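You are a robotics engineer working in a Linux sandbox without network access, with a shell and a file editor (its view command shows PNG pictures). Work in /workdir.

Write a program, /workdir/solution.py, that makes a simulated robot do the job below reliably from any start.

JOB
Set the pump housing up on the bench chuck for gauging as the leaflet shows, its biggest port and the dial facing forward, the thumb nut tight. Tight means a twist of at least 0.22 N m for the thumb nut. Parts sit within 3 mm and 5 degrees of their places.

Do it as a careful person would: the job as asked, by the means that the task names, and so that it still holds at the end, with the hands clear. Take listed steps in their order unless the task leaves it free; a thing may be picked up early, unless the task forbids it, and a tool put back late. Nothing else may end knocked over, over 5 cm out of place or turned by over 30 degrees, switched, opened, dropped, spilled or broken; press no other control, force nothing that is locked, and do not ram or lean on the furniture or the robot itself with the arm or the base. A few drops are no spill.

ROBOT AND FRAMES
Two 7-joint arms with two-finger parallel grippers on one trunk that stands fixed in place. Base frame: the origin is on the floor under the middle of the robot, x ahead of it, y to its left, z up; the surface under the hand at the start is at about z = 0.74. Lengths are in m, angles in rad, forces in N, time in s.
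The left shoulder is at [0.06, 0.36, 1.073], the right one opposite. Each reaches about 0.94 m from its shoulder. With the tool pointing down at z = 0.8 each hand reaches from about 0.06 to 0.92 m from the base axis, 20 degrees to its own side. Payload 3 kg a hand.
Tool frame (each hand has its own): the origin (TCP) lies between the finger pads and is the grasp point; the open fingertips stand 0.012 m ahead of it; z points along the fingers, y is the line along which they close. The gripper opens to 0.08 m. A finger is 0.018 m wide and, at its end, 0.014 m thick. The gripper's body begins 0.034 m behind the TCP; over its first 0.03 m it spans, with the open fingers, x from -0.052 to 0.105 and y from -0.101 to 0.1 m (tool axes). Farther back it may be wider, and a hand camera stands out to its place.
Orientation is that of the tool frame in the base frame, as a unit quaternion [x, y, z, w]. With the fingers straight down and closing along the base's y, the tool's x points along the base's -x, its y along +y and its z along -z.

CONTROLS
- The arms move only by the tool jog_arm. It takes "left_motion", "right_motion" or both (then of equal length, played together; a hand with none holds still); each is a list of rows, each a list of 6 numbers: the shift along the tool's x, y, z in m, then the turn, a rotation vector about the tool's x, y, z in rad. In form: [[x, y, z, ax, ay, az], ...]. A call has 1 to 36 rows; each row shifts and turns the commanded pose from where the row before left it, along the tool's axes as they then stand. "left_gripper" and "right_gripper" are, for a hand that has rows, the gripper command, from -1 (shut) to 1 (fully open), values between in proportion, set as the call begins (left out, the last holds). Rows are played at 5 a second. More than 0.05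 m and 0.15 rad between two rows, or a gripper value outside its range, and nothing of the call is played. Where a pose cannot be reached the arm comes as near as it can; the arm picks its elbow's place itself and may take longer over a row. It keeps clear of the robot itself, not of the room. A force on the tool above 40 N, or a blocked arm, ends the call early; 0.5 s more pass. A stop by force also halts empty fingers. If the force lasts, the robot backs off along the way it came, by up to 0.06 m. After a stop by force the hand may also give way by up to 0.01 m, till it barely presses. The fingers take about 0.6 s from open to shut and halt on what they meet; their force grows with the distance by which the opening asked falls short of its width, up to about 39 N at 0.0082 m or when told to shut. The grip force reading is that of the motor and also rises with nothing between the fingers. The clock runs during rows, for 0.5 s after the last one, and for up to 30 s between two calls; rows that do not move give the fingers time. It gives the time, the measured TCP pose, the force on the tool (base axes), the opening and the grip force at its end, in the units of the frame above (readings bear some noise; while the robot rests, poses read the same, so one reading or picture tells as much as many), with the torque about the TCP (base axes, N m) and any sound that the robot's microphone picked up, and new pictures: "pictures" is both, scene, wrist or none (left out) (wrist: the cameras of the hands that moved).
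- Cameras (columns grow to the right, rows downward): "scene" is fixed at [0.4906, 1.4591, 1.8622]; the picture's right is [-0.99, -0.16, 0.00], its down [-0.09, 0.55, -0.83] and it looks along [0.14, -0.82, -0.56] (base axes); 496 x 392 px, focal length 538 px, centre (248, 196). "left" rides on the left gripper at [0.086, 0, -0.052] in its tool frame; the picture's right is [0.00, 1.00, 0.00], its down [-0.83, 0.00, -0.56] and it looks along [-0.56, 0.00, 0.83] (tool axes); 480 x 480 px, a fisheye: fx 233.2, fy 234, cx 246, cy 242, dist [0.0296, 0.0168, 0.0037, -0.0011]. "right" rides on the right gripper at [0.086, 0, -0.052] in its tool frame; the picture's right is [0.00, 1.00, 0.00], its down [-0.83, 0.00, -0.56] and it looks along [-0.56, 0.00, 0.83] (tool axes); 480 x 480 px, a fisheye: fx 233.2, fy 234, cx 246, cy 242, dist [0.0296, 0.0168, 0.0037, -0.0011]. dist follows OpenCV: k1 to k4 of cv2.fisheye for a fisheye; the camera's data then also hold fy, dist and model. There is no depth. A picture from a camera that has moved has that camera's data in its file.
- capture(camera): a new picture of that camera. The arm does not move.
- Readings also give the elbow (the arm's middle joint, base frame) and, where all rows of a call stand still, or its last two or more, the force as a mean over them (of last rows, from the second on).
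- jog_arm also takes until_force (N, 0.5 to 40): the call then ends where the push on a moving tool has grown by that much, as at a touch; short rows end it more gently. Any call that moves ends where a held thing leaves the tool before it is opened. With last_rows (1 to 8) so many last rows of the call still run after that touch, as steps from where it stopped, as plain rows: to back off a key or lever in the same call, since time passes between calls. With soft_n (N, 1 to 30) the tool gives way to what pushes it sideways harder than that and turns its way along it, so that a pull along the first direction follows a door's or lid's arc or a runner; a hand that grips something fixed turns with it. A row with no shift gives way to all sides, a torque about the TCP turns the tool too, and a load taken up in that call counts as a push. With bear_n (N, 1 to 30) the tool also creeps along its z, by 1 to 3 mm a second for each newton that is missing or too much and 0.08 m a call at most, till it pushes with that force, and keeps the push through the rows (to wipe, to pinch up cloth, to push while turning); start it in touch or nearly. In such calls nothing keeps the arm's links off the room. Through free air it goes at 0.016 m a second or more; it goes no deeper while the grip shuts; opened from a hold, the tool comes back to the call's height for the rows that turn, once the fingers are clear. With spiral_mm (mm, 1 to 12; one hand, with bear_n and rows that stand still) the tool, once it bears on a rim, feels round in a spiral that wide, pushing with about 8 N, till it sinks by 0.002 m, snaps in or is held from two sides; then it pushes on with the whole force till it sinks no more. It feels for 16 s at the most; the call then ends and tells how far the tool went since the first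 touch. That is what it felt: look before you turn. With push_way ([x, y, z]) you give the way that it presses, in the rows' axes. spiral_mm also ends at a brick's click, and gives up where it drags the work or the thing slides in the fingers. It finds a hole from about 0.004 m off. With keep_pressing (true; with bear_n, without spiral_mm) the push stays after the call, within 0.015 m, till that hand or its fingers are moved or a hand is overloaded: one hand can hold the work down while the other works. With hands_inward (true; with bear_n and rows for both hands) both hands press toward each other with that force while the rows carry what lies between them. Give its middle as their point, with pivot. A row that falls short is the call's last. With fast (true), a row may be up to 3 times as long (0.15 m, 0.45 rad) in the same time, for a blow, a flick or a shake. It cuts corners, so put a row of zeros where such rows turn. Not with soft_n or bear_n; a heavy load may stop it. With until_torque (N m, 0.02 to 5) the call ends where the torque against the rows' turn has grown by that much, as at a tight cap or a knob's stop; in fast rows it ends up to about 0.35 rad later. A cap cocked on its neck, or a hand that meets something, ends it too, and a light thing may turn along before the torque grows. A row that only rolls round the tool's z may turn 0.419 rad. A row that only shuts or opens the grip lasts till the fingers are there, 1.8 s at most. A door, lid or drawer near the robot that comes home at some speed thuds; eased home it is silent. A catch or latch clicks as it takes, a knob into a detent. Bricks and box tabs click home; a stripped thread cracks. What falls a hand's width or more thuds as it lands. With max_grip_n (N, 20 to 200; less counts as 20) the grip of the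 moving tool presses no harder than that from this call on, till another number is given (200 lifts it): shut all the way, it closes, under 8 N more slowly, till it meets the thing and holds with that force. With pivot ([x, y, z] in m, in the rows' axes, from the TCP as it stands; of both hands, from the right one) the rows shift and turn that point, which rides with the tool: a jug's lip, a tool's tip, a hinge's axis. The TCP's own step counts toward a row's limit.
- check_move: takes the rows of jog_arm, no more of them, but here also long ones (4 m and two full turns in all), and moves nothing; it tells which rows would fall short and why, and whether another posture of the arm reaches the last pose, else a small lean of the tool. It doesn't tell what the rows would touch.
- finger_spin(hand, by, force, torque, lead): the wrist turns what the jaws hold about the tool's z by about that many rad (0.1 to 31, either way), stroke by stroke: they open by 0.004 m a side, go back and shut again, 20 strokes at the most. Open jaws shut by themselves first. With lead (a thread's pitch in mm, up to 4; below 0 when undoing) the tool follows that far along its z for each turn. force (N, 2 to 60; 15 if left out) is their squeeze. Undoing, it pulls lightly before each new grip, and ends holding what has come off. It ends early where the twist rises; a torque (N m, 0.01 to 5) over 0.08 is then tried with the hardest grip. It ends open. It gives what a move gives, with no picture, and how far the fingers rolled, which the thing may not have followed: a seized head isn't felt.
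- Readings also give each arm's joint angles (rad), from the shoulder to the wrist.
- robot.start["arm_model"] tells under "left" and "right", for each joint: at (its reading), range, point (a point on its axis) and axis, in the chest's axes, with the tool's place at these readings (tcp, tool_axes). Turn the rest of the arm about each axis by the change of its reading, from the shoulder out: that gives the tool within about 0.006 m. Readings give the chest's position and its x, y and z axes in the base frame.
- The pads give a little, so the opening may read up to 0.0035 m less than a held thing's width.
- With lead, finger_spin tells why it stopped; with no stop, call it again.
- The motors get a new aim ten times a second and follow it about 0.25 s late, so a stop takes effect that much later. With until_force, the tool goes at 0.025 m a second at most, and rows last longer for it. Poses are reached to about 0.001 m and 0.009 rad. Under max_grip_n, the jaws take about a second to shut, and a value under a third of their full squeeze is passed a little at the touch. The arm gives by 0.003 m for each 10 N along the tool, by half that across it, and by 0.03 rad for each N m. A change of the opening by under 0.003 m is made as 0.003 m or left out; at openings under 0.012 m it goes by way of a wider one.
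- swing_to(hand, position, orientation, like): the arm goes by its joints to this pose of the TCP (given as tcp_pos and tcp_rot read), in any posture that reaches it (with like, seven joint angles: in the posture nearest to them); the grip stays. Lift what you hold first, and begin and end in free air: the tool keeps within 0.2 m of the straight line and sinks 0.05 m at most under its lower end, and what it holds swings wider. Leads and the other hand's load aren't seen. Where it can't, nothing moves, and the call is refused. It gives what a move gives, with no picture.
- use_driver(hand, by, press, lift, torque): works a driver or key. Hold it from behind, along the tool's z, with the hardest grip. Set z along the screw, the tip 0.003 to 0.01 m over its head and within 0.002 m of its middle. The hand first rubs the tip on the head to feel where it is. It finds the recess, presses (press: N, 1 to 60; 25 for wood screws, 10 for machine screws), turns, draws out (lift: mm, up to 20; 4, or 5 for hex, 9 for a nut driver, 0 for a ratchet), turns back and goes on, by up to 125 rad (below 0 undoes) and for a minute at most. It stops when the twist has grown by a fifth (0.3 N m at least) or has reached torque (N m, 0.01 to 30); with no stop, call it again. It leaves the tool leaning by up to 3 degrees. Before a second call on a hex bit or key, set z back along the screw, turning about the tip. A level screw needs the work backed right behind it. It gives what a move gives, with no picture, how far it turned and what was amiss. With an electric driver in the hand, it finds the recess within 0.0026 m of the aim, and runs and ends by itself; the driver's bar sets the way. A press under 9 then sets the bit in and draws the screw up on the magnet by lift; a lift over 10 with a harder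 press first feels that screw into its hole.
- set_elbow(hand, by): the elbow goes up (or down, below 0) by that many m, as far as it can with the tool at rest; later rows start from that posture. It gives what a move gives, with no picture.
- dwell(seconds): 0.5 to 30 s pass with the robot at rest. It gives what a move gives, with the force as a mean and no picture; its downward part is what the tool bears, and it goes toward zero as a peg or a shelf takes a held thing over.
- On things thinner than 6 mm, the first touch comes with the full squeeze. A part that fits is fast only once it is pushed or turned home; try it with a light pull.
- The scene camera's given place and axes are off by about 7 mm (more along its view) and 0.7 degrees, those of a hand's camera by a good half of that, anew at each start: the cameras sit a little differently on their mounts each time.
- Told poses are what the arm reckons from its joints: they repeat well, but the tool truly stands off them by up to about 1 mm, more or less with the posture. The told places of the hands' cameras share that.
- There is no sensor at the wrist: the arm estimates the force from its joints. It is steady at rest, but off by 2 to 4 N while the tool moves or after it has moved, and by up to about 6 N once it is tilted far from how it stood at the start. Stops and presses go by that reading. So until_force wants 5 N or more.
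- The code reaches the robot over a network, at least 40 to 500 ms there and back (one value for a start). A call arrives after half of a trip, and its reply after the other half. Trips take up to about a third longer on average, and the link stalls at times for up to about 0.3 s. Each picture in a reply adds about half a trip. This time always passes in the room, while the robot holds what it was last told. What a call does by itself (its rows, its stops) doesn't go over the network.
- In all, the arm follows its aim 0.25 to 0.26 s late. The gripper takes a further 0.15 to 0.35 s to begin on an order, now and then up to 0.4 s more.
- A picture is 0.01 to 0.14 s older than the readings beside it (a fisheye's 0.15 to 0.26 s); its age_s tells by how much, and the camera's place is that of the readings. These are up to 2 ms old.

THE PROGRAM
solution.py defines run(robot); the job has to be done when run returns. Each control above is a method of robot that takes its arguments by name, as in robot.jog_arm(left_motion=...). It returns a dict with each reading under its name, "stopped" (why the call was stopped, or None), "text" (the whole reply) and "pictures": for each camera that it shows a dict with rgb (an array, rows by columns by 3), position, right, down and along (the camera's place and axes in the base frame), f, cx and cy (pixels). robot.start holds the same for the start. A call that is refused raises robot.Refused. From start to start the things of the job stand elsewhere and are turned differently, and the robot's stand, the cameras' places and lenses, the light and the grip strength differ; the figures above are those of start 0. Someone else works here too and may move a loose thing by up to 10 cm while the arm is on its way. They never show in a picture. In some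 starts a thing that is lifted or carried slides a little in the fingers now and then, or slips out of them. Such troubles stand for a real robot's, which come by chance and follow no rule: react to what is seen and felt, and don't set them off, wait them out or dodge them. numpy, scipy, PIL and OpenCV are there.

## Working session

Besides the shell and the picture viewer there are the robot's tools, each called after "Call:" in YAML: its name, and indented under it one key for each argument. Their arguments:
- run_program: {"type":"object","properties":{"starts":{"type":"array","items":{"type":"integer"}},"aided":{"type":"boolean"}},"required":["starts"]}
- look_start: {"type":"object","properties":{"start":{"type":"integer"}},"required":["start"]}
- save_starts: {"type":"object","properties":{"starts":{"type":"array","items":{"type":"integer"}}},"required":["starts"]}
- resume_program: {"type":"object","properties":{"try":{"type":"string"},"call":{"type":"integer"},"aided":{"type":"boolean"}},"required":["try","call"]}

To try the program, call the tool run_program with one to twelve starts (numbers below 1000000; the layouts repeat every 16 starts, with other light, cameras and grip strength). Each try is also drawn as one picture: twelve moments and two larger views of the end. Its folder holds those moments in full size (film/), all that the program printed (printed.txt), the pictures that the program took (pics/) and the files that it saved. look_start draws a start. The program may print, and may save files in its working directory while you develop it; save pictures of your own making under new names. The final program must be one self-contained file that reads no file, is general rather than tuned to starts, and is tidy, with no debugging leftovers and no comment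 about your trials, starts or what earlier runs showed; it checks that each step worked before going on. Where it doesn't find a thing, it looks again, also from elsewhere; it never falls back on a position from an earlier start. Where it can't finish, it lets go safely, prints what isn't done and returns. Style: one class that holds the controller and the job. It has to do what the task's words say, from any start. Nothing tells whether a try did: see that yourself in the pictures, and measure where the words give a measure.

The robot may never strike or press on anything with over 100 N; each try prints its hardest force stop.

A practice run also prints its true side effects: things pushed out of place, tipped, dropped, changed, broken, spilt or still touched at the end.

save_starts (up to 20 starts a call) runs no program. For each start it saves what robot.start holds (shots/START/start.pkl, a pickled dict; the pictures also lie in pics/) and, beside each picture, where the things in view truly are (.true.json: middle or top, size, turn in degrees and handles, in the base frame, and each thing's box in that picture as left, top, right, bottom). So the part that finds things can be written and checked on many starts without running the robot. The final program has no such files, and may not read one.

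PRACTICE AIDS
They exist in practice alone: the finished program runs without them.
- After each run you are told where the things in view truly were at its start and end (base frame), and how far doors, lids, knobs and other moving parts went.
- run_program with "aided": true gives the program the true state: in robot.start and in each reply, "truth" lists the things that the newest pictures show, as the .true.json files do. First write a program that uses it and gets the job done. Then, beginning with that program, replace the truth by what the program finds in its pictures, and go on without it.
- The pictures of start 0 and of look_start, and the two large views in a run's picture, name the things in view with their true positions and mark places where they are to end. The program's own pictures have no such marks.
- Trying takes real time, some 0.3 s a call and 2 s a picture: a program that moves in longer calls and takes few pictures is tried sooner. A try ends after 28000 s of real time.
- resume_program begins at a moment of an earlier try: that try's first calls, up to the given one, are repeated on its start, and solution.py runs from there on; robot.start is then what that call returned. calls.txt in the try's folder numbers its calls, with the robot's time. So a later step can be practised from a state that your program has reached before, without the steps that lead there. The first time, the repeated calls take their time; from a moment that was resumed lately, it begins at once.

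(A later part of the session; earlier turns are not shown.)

```bash
cd /workdir; cat src/e_job.py src/z_dev.py dev/build.py
```

```text
# ---------------------------------------------------------------- the robot and its job

HANDS = ('left', 'right')
NAMES = dict(jaw='top jaw', housing='pump housing', disc='setting disc', arm='gauge arm',
             nut='thumb nut', dial='dial gauge')
ORDER = ('jaw', 'jaw', 'jaw', 'housing', 'disc', 'arm', 'nut', 'dial')
# How far, in mm, each part travels from first meeting its seat till it is home.
ENTRY = dict(jaw=10, housing=12, disc=54, arm=29, nut=15, dial=45)
DIAL_OVER_SEAT = 34.3
# Expected errors, in mm and degrees, of a part that lies flat, of one anywhere, and of one in the fingers.
FLAT = (10, 10, 1, 0.3, 0.3, 10)
FREE = (3, 3, 3, 4, 4, 4)
HELD = (3, 1, 3, 2, 6, 2)
BENCH_HEIGHT = 0.74
STILL = [0.0] * 6


class GaugingSetUp:
    """Drives the two arms through the steps of the leaflet."""

    def __init__(self, robot):
        self.robot = robot
        self.state = robot.start
        self.shoulder, self.roll_range = {}, {}
        for hand in HANDS:
            model = robot.start['arm_model'][hand]
            self.shoulder[hand] = np.add(robot.start['chest position'], model['point'][0])
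            sense = np.sign(np.dot(model['axis'][6], model['tool_axes'][2]))
            self.roll_range[hand] = np.sort(sense * np.array(model['range'][6]))
        self.mount = dict.fromkeys(HANDS, MOUNT)
        self.bench_tone = dict.fromkeys(HANDS)
        self.datum = {}
        self.bench = BENCH_HEIGHT
        self.things = []
        self.load = None

    # ------------------------------------------------------------ the scene as known

    def add(self, kind, pose):
        thing = SimpleNamespace(kind=kind, shape=SHAPES[kind], pose=pose, seated=False, grip=None)
        self.things.append(thing)
        return thing

    def every(self, kind):
        return [thing for thing in self.things if thing.kind == kind]

    def the(self, kind):
        return self.every(kind)[0]

    def covers(self, *but):
        return [(thing.shape, thing.pose) for thing in self.things if not any(thing is other for other in but)]

    def room(self, points, obstacles):
        """How far the points are from the bench and from the obstacles."""
        least = points[:, 2].min() - self.bench
        for shape, pose in obstacles:
            local = transform(inverse(pose), points)
            near = local[np.linalg.norm(local - shape.centre, axis=1) < shape.radius + 0.04]
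            if len(near):
                least = min(least, distance_to(shape, near).min())
        return least

    # ------------------------------------------------------------ the arms

    def tool(self, hand):
        return frame(self.state[hand + '_tcp_pos'], Rotation.from_quat(self.state[hand + '_tcp_rot']).as_matrix())

    def opening(self, hand):
        return self.state[hand + '_width'] / MM

    def posture(self, hand, tool):
        """How the arm stands, elbow up, for a tool pose, and how much reach and roll it has left."""
        upper, lower, along = 0.3266, 0.3928, tool[:3, 2]
        flange = tool[:3, 3] - 0.207 * along
        forearm = unit(flange - self.shoulder[hand])
        for _ in range(3):
            outward = unit(forearm - along * (forearm @ along))
            wrist = flange - 0.088 * outward
            span = np.linalg.norm(wrist - self.shoulder[hand])
            toward = (wrist - self.shoulder[hand]) / span
            bend = 0.21 + np.arccos(min(1, (span ** 2 + lower ** 2 - upper ** 2) / (2 * span * lower)))
            forearm = toward * np.cos(bend) + unit(toward * toward[2] - Z) * np.sin(bend)
        low, high = self.roll_range[hand]
        middle = (low + high) / 2
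        roll = (np.arctan2(outward @ tool[:3, 1], -outward @ tool[:3, 0]) - middle + np.pi) % (2 * np.pi) - np.pi
        return SimpleNamespace(wrist=wrist, forearm=forearm, toward=toward, roll=roll + middle,
                               spare_reach=upper + lower - span, spare_roll=(high - low) / 2 - abs(roll),
                               bend=np.arccos(np.clip(forearm @ along, -1, 1)))

    def strain(self, hand, tool):
        """What a pose costs for being near the arm's limits; infinite beyond them."""
        posture = self.posture(hand, tool)
        if posture.spare_reach < 0.008 or posture.spare_roll < 0.04 or posture.bend < 0.15:
            return np.inf
        return (max(0, 0.03 - posture.spare_reach) * 30 + max(0, 0.3 - posture.spare_roll) * 2
                + max(0, 0.5 - posture.bend) * 2)

    def hand_room(self, hand, tool, obstacles):
        posture = self.posture(hand, tool)
        forearm = posture.wrist - np.outer(np.arange(5) * 0.04, posture.forearm)
        body = transform(tool, np.vstack([GRIPPER.skin, WRIST.skin]))
        arm_room = min([distance_to(shape, transform(inverse(pose), forearm)).min() for shape, pose in obstacles])
        return min(self.room(body, obstacles), arm_room - 0.075)

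    def finger_room(self, tool, opening, obstacles):
        return self.room(transform(tool, finger_shape(round(opening)).skin), obstacles)

    def leeway(self, hand, tool):
        """How far the hand, with what it holds, is from everything else at a pose."""
        obstacles = self.covers(self.load)
        least = min(self.hand_room(hand, tool, obstacles), self.finger_room(tool, self.opening(hand), obstacles))
        if self.load:
            least = min(least, self.room(transform(tool @ self.load.grip, self.load.shape.skin), obstacles))
        return least

    def stride(self, hand, start, end, step):
        """Poses from start to end that roll the way round which the wrist allows."""
        tilt = swing(start[:3, 2], end[:3, 2])
        roll = turn_vector((turn(tilt) @ start[:3, :3]).T @ end[:3, :3])[2]
        if abs(roll) > 0.35:
            allowed = self.posture(hand, end).roll - self.posture(hand, start).roll
            roll += 2 * np.pi * round((allowed - roll) / (2 * np.pi))
        shift = end[:3, 3] - start[:3, 3]
        count = int(max(np.linalg.norm(shift) / step, np.hypot(np.linalg.norm(tilt), roll) / min(0.13, 5 * step))) + 1
        return [frame(start[:3, 3] + share * shift, turn(share * tilt) @ start[:3, :3] @ turn(share * roll * Z))
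                for share in np.arange(1, count + 1) / count]

    def take(self, hand, reply):
        """Notes a reply, and with it where a held part is or that it is gone."""
        self.state = reply
        if reply['stopped']: log('   stopped:', reply['stopped'])  # DEV
        if self.load:
            self.load.pose = self.tool(hand) @ self.load.grip

    def jog(self, hand, rows, opening=None, **options):
        if opening is not None:
            options[hand + '_gripper'] = float(np.clip(opening / 40 - 1, -1, 1))
        for first in range(0, len(rows), 36):
            self.take(hand, self.robot.jog_arm(**{hand + '_motion': rows[first:first + 36]}, **options))
            if self.state['stopped']:
                break
        return not self.state['stopped']

    def follow(self, hand, poses, **options):
        steps = [inverse(before) @ after for before, after in zip([self.tool(hand)] + poses, poses)]
        return self.jog(hand, [[*map(float, step[:3, 3]), *map(float, turn_vector(step))] for step in steps], **options)

    def glide(self, hand, goal, step=0.012, **options):
        """Moves straight to a pose; tells whether nothing stopped the arm."""
        return self.follow(hand, self.stride(hand, self.tool(hand), goal, step), **options)

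    def set_opening(self, hand, opening):
        self.jog(hand, [STILL] * 4, opening)

    def drawn_in(self, hand, tool):
        """The pose, moved toward the shoulder if the arm would fall short of it."""
        posture = self.posture(hand, tool)
        return shifted(tool, -1.1 * max(0, 0.008 - posture.spare_reach) * unit(posture.toward * (1, 1, 0)))

    def route(self, hand, goal):
        """The lowest clear way to a pose, or None."""
        start = self.tool(hand)
        ends = [self.leeway(hand, pose) for pose in (start, goal)]
        margin = 0.015
        top = max(start[2, 3], goal[2, 3])
        for height in [None, *(top + np.arange(0, 0.36, 0.02))]:
            corners = [start, goal]
            if height is not None:
                corners[1:1] = [self.drawn_in(hand, shifted(pose, Z * (height - pose[2, 3]))) for pose in corners]
            poses, needs = [], []
            for before, after in zip(corners, corners[1:]):
                step = 0.015 if after is goal and height is not None else 0.025
                leg = [self.drawn_in(hand, pose) for pose in self.stride(hand, before, after, step)]
                poses += leg + leg[-1:]
            for pose in poses:
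                needs.append(min(margin, *(room - 0.001 + 0.2 * np.linalg.norm((pose - end)[:3, 3] * (1, 1, 0))
                                           + 0.02 * gap(pose, end)[1] for room, end in zip(ends, (start, goal)))))
            if all(self.leeway(hand, pose) >= need for pose, need in zip(poses, needs)):
                return poses
        return None

    def travel(self, hand, goal):
        """Goes to a pose by a clear way; tells whether the hand got there."""
        poses = self.route(hand, goal)
        if poses is None: log('   no route', hand, goal[:3, 3])  # DEV
        if poses is None or not self.follow(hand, poses):
            return False
        distance, angle = gap(self.tool(hand), goal)
        if distance > 0.006 or angle > 0.04: log('   fell short', distance, angle, self.state[hand + '_joint angles'])  # DEV
        return distance < 0.006 and angle < 0.04

    def park(self, hand):
        side = np.sign(self.shoulder[hand][1])
        return self.travel(hand, frame((0.48, side * 0.4, self.bench + 0.36), axes_along(-Z, Y)))

    # ------------------------------------------------------------ looking

    def view_of(self, hand, picture):
        return make_view(picture, self.tool(hand), self.opening(hand), self.mount[hand], self.bench_tone[hand])

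    def look(self, hand):
        view = self.view_of(hand, self.robot.capture(camera=hand)['pictures'][hand])
        note_view(self, hand, view)  # DEV
        return view

    def viewpoint(self, hand, target, distance, heading, lean):
        """A clear pose in reach from which the camera looks at a target, or None. The camera stands
        in the direction heading from the fingers, and the tool leans so as to look more steeply."""
        rotation = turn(Z * (heading - 180) * DEGREE) @ axes_along(-Z, Y) @ turn(Y * lean * DEGREE)
        camera = rotation @ self.mount[hand][:3]
        for extra in np.arange(0, 0.15, 0.02):
            tool = frame(target - camera[:, 2] * (distance + extra) - camera[:, 3], rotation)
            tool = shifted(self.drawn_in(hand, self.drawn_in(hand, shifted(tool, X * 0.02))), X * -0.02)
            if self.strain(hand, tool) < np.inf and self.leeway(hand, tool) > 0.02:
                return tool
        return None

    def look_at(self, hand, target, distance, heading, lean):
        tool = self.viewpoint(hand, target, distance, heading, lean)
        return self.look(hand) if tool is not None and self.travel(hand, tool) else None

    def stances(self, kind):
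        """The poses in which a thing stands on the bench the right way up, for all turns."""
        height = self.bench + (50 + DIAL_OVER_SEAT) * MM * (kind == 'dial')
        turns = dict(disc=[0], nut=[0], leaflet=range(-48, 49, 4)).get(kind, range(0, 360, 6))
        return np.array([level(0, 0, height, degrees) for degrees in turns])

    def find_chuck(self):
        """Finds the chuck and the leaflet roughly, and learns the bench's colour."""
        found = []
        area = np.stack(np.meshgrid(np.linspace(0.55, 0.9, 40), np.linspace(-0.45, 0.45, 60), self.bench), -1)
        views = [self.view_of(hand, self.robot.start['pictures'][hand]) for hand in HANDS]
        for hand, view in zip(HANDS, views):
            pixels = project(view, transform(inverse(view.camera), area.reshape(-1, 3)))
            columns, rows = pixels[in_picture(view, pixels)].astype(int).T
            view.bench_tone = self.bench_tone[hand] = np.median(tones(view.image)[rows, columns], 0)
            found += search(view, SHAPES['chuck'], self.stances('chuck'), X * 0.75, 0.3, [], (10, 10, 8, 1, 1, 10))
        score, pose = max(found, key=lambda entry: entry[0])
        log('chuck', score, show(pose))  # DEV
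        self.add('chuck', pose)
        found = [entry for view in views for entry in
                 search(view, SHAPES['leaflet'], self.stances('leaflet'), X * 1.05, 0.45, self.covers(), FLAT)]
        score, pose = max(found, key=lambda entry: entry[0])
        log('leaflet', score, show(pose))  # DEV
        self.add('leaflet', pose)

    def calibrate(self, hand):
        """Finds the camera's true mount and the chuck's pose from views of it from several sides."""
        chuck = self.the('chuck')
        side = np.sign(self.shoulder[hand][1])
        target = transform(chuck.pose, Z * CHUCK_TOP * MM)
        views = [self.look_at(hand, target, 0.2, 180 + side * heading, lean)
                 for heading, lean in ((60, 15), (0, -15), (-50, 20), (-100, -15), (-150, 25), (-190, 0))]
        views = [view for view in views if view]
        covers = self.covers(chuck)
        seen = [inverse(view.camera) @ fit([view], chuck.shape, chuck.pose, (10, 10, 10, 1, 1, 1), covers,
                                           ((14, 5),) + ROUGH + FINE) for view in views]

        def arrange(numbers):
            return [view.tool @ MOUNT @ twist(numbers[:6]) for view in views], chuck.pose @ twist(numbers[6:])

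        def disagreement(numbers):
            cameras, pose = arrange(numbers)
            errors = [inverse(pose) @ camera @ sighting for camera, sighting in zip(cameras, seen)]
            return np.concatenate([np.r_[error[:3, 3], 0.1 * turn_vector(error)] for error in errors] + [0.02 * numbers]) / MM

        rough = least_squares(disagreement, np.zeros(12), loss='soft_l1').x
        numbers = rough + adjust(views, chuck.shape, lambda step: arrange(rough + step),
                                 (0.003,) * 3 + (0.01,) * 3 + (0.003,) * 3 + (0.01,) * 3, covers, FINE)
        self.mount[hand] = MOUNT @ twist(numbers[:6])
        chuck.pose = self.datum[hand] = arrange(numbers)[1]
        self.bench = chuck.pose[2, 3]
        log('calibrated', hand, len(views), numbers[:6] * 1e3, show(chuck.pose), [round(likeness(view, chuck.shape, chuck.pose, covers), 2) for view in views], 'rough', (rough - numbers) * 1e3)  # DEV

    def survey(self, hand):
        """Looks over this hand's side of the bench for the parts."""
        side = np.sign(self.shoulder[hand][1])
        middle = self.the('chuck').pose[:3, 3] + (-0.04, side * 0.24, 0)
        view = self.look_at(hand, middle, 0.3, 180 - side * 70, 20)
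        for kind in (('housing', 'jaw', 'jaw', 'jaw') if hand == 'left' else ('disc', 'arm', 'dial', 'rest', 'nut')):
            found = search(view, SHAPES[kind], self.stances(kind), middle, 0.32, self.covers(), FLAT)
            log('found', kind, [round(q, 2) for q, _ in found[:3]], show(found[0][1]), versus(self, kind, found[0][1]))  # DEV
            self.add(kind, found[0][1])

    # ------------------------------------------------------------ handling

    def seats(self, kind):
        """The poses at which a part of this kind may end."""
        chuck = self.the('chuck').pose
        if kind == 'jaw':
            seats = [chuck @ level(*polar(JAW_SEAT, slot, CHUCK_TOP) * MM, slot + 180) for slot in SLOTS]
            return [seat for seat in seats
                    if not any(jaw.seated and gap(jaw.pose, seat)[0] < 0.01 for jaw in self.every('jaw'))]
        if kind == 'housing':
            return [chuck @ level(0, 0, (CHUCK_TOP + JAW_TOP) * MM)]
        if kind == 'disc':
            return [self.the('housing').pose @ level(0, 0, HOUSING_FLOOR * MM, turned) for turned in range(0, 360, 15)]
        if kind == 'arm':
            return [chuck @ level(0, POST_Y * MM, POST_SHOULDER * MM, 90)]
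        if kind == 'nut':
            return [chuck @ level(0, POST_Y * MM, (POST_SHOULDER + ARM_TOP) * MM, turned) for turned in range(0, 360, 15)]
        hole = transform(self.the('arm').pose, np.array([ARM_REACH, 0, ARM_TOP + DIAL_OVER_SEAT]) * MM)
        return [frame(hole, chuck[:3, :3])]

    def pose_cost(self, hand, thing, grasp, pose, rise, limit=np.inf):
        """What it costs to have the part in this grasp at a pose and to raise it from there."""
        tool = pose @ grasp.pose
        raised = shifted(tool, Z * rise)
        cost = 1.5 * (1 + tool[2, 2]) + self.strain(hand, tool) + self.strain(hand, raised)
        if cost >= limit:
            return np.inf
        obstacles = self.covers(thing)
        backed = tool @ frame(Z * -0.025)
        fingers = min(self.finger_room(at, grasp.opening, obstacles) for at in (tool, backed))
        if fingers < 0.0015:
            return np.inf
        body = min(self.hand_room(hand, at, obstacles) for at in (tool, backed, raised))
        return np.inf if body < 0.004 else cost + max(0, 0.018 - body) * 60

    def plan(self, hand, thing, seats):
        """The best grasp that serves both where the part lies and at a seat, with that seat."""
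        best = SimpleNamespace(cost=np.inf)
        options = []
        for grasp in GRASPS[thing.kind]:
            tool = thing.pose @ grasp.pose
            if tool[2, 2] < -0.4:
                eye = unit(grasp.pose[:3, :3] @ MOUNT[:3, 3])
                options.append((grasp.cost + 0.8 * (1 - eye[2]), 1.5 * (1 + tool[2, 2]), grasp))
        for base, least, grasp in sorted(options, key=lambda option: option[0] + option[1]):
            if base + least >= best.cost:
                break
            first = base + self.pose_cost(hand, thing, grasp, thing.pose, 0.03, best.cost - base)
            for seat in seats if first < best.cost else ():
                cost = first + self.pose_cost(hand, thing, grasp, seat, (ENTRY[thing.kind] + 10) * MM, best.cost - first)
                if cost < best.cost:
                    best = SimpleNamespace(cost=cost, grasp=grasp, seat=seat, hand=hand, thing=thing)
        return best if best.cost < np.inf else None

    def refit(self, view, thing, spread, rounds=ROUGH + FINE):
        covers = self.covers(thing)
        thing.pose = fit([view], thing.shape, thing.pose, spread, covers, rounds)
        score = likeness(view, thing.shape, thing.pose, covers)
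        note_fit(view, thing, score)  # DEV
        return score

    def refit_load(self, view):
        thing = self.load
        covers = self.covers(thing)
        thing.pose = fit([view], thing.shape, view.tool @ thing.grip, HELD, covers, ROUGH + FINE, view.tool)
        thing.grip = inverse(view.tool) @ thing.pose
        score = likeness(view, thing.shape, thing.pose, covers)
        note_fit(view, thing, score)  # DEV
        return score

    def pick(self, plan):
        hand, thing, grasp = plan.hand, plan.thing, plan.grasp
        self.set_opening(hand, grasp.opening)
        self.travel(hand, self.drawn_in(hand, thing.pose @ grasp.pose @ frame(Z * -0.045)))
        score = self.refit(self.look(hand), thing, FLAT)
        log(' pregrasp', round(score, 2), show(thing.pose), versus(self, thing.kind, thing.pose))  # DEV
        self.glide(hand, thing.pose @ grasp.pose @ frame(Z * -0.025))
        self.glide(hand, thing.pose @ grasp.pose, until_force=8)
        log(' at grasp', off(self.tool(hand), thing.pose @ grasp.pose), self.state[hand + '_ft_force'])  # DEV
        self.set_opening(hand, 0)
        thing.grip = inverse(self.tool(hand)) @ thing.pose
        self.load = thing
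        score = self.refit_load(self.look(hand))
        log(' gripped', self.opening(hand), self.state[hand + '_grip_force'], round(score, 2), off(thing.grip, inverse(grasp.pose)), self.state[hand + '_ft_force'])  # DEV
        self.glide(hand, shifted(self.tool(hand), Z * (0.055 if thing.kind == 'dial' else 0.025)))
        score = self.refit_load(self.look(hand))
        log(' lifted', self.opening(hand), round(score, 2), off(thing.grip, inverse(grasp.pose)), self.state[hand + '_ft_force'])  # DEV

    def nearest_seat(self, kind, pose):
        return min(self.seats(kind), key=lambda seat: np.dot(gap(seat, pose), (1, 0.01)))

    def sight_seat(self, hand, view, kind, seat):
        """Fits what carries the seat to a picture and gives the seat as the picture shows it."""
        base = self.the(dict(disc='housing', dial='arm').get(kind, 'chuck'))
        if base.kind == 'chuck':
            base.pose = self.datum[hand]
        score = self.refit(view, base, (2, 2, 1.5, 0.4, 0.4, 0.4 if base.kind == 'chuck' else 3), FINE)
        log('    base', base.kind, round(score, 2), show(base.pose))  # DEV
        return self.nearest_seat(kind, seat)

    def place(self, plan):
        hand, thing, seat = plan.hand, plan.thing, plan.seat
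        hover = Z * (ENTRY[thing.kind] + 4) * MM
        self.travel(hand, shifted(seat, hover + Z * 0.008) @ inverse(thing.grip))
        for _ in range(4):
            view = self.look(hand)
            score = self.refit_load(view)
            seat = self.sight_seat(hand, view, thing.kind, seat)
            log('  hover', round(score, 2), 'off', off(thing.pose, shifted(seat, hover)), 'grip', off(thing.grip, inverse(plan.grasp.pose)))  # DEV
            distance, angle = gap(thing.pose, shifted(seat, hover))
            if distance < 0.0005 and angle < 0.01:
                break
            self.glide(hand, shifted(seat, hover) @ inverse(thing.grip))
        self.glide(hand, shifted(seat, Z * -0.003) @ inverse(thing.grip), until_force=8)
        log('  down', off(thing.pose, seat), self.state[hand + '_ft_force'], self.state[hand + '_torque'])  # DEV
        way = [float(value) for value in -self.tool(hand)[2, :3]]
        if thing.kind == 'nut':
            self.load = None
            for _ in range(4):
                self.take(hand, self.robot.finger_spin(hand=hand, by=31, force=20, torque=0.35, lead=1.25))
                log('  spin', self.state['text'][:900])  # DEV
                if self.state['stopped']:
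                    break
        else:
            if thing.pose[2, 3] - seat[2, 3] > 0.002:
                self.jog(hand, [STILL] * 5, bear_n=10, spiral_mm=4, push_way=way)
                log('  spiral', off(thing.pose, seat), self.state['text'][:200])  # DEV
            self.jog(hand, [STILL] * 8, bear_n=12, push_way=way)
            log('  pressed', off(thing.pose, seat), self.state[hand + '_ft_force'])  # DEV
        self.load = None
        self.set_opening(hand, plan.grasp.opening)
        self.glide(hand, self.tool(hand) @ frame(Z * -0.045))
        view = self.look(hand)
        seat = self.sight_seat(hand, view, thing.kind, seat)
        score = self.refit(view, thing, FREE)
        log('  released', round(score, 2), off(thing.pose, seat), versus(self, thing.kind, thing.pose))  # DEV
        thing.seated = True

    def work(self):
        self.find_chuck()
        self.park('left')
        for hand in HANDS[::-1]:
            self.calibrate(hand)
            self.survey(hand)
            if hand == 'right':
                self.park(hand)
        for kind in ORDER:
            hand = 'left' if kind in ('jaw', 'housing') else 'right'
            if kind == 'disc':
                self.park('left')
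            plans = [self.plan(hand, thing, self.seats(kind)) for thing in self.every(kind) if not thing.seated]
            plan = min((plan for plan in plans if plan), key=lambda plan: plan.cost)
            log('PLAN', kind, round(plan.cost, 2), 'pick', show(plan.thing.pose @ plan.grasp.pose, True), 'place', show(plan.seat @ plan.grasp.pose, True), 't', self.state['t'])  # DEV
            self.pick(plan)
            self.place(plan)
        self.park('right')


def run(robot):
    GaugingSetUp(robot).work()


# ================================================================ development aids
import pickle as _pickle, time as _time, traceback as _tb
np.set_printoptions(suppress=True, precision=2, linewidth=250, legacy='1.25')
_LOG = []; _FITS = []; _TRUTH = {}; _T0 = _time.time(); _OUT = []
def log(*a):
    s = ' '.join(str(round(x, 3) if isinstance(x, float) else x) for x in a); _OUT.append(s)
    with open('log.txt', 'a') as f: f.write(s + '\n')
def _yaw(T): return np.degrees(np.arctan2(T[1, 0], T[0, 0]))
def show(T, tool=False):
    if tool: return '(%.3f %.3f %.3f cam %.0f z[%.2f %.2f])' % (*T[:3, 3], _yaw(T), T[0, 2], T[1, 2])
    return '(%.1f %.1f %.1f yaw %.1f up[%.1f %.1f %.2f])' % (*T[:3, 3] * 1e3, _yaw(T), *np.degrees(T[:2, 2]), T[2, 2])
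def off(A, B):
    return '[%.2f %.2f %.2f | %.1f %.1f %.1f]' % (*(A[:3, 3] - B[:3, 3]) * 1e3, *np.degrees(turn_vector(A[:3, :3] @ B[:3, :3].T)))
def versus(job, kind, T):
    c = transform(T, SHAPES[kind].centre)
    ts = [t for t in _TRUTH.get('t') or [] if t['name'] == NAMES.get(kind, 'gauge rest')]
    if not ts: return ''
    t = min(ts, key=lambda t: np.linalg.norm(t['centre'] - c))
    return 'truth %s yaw %s tilt %s d %s' % (t['centre'], t['yaw'], t['tilt'], ((c - t['centre']) * 1e3).round(1))
def note_view(job, hand, view):
    view.number = len(_LOG)
    _LOG.append(dict(hand=hand, tool=view.tool, mount=job.mount[hand], opening=job.opening(hand), tone=job.bench_tone[hand], t=job.state['t'],
        pic=_TRUTH['pic'], truth=_TRUTH.get('t'), things=[(t.kind, t.pose.copy()) for t in job.things], call=_TRUTH.get('n', 0)))
    log('      view', view.number, 'call', _TRUTH.get('n', 0))
def note_fit(view, thing, score):
    _FITS.append((getattr(view, 'number', -1), thing.kind, thing.pose.copy(), score))
class _Spy:
    def __init__(s, r): s._r = r; s.start = r.start; s.Refused = r.Refused
    def __getattr__(s, name):
        f = getattr(s._r, name)
        def g(**k):
            r = f(**k); _TRUTH['n'] = _TRUTH.get('n', 0) + 1
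            if r.get('truth'): _TRUTH['t'] = r['truth']
            if name == 'capture': _TRUTH['pic'] = r['pictures'][k['camera']]
            for key in r:
                if 'sound' in key or 'hear' in key: log('   SOUND', key, r[key])
            with open('replies.txt', 'a') as o: o.write('%d %s %s\n%s\n\n' % (_TRUTH['n'], name, {a: (len(b) if 'motion' in a else b) for a, b in k.items()}, r['text']))
            return r
        return g
_run = run
def run(robot):
    try:
        _run(_Spy(robot))
    except Exception:
        log(_tb.format_exc()); print('CRASH', _tb.format_exc()[-300:])
    finally:
        _pickle.dump((_LOG, _FITS), open('log.pkl', 'wb'))
        print('real s', round(_time.time() - _T0), 'cpu', round(_time.process_time()), 'views', len(_LOG))
import sys,glob,re
parts=sorted(glob.glob('/workdir/src/[a-y]_*.py'))
s=''.join(open(p).read() for p in parts)
if 'final' in sys.argv: s=''.join(l for l in s.splitlines(True) if not l.rstrip().endswith('# DEV'))
else: s+=open('/workdir/src/z_dev.py').read()
for p in sys.argv[1:]:
    if p.endswith('.py'): s+=open(p).read()
open('/workdir/solution.py','w').write(s); compile(s,'solution','exec'); print(len(s.splitlines()),'lines')
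```

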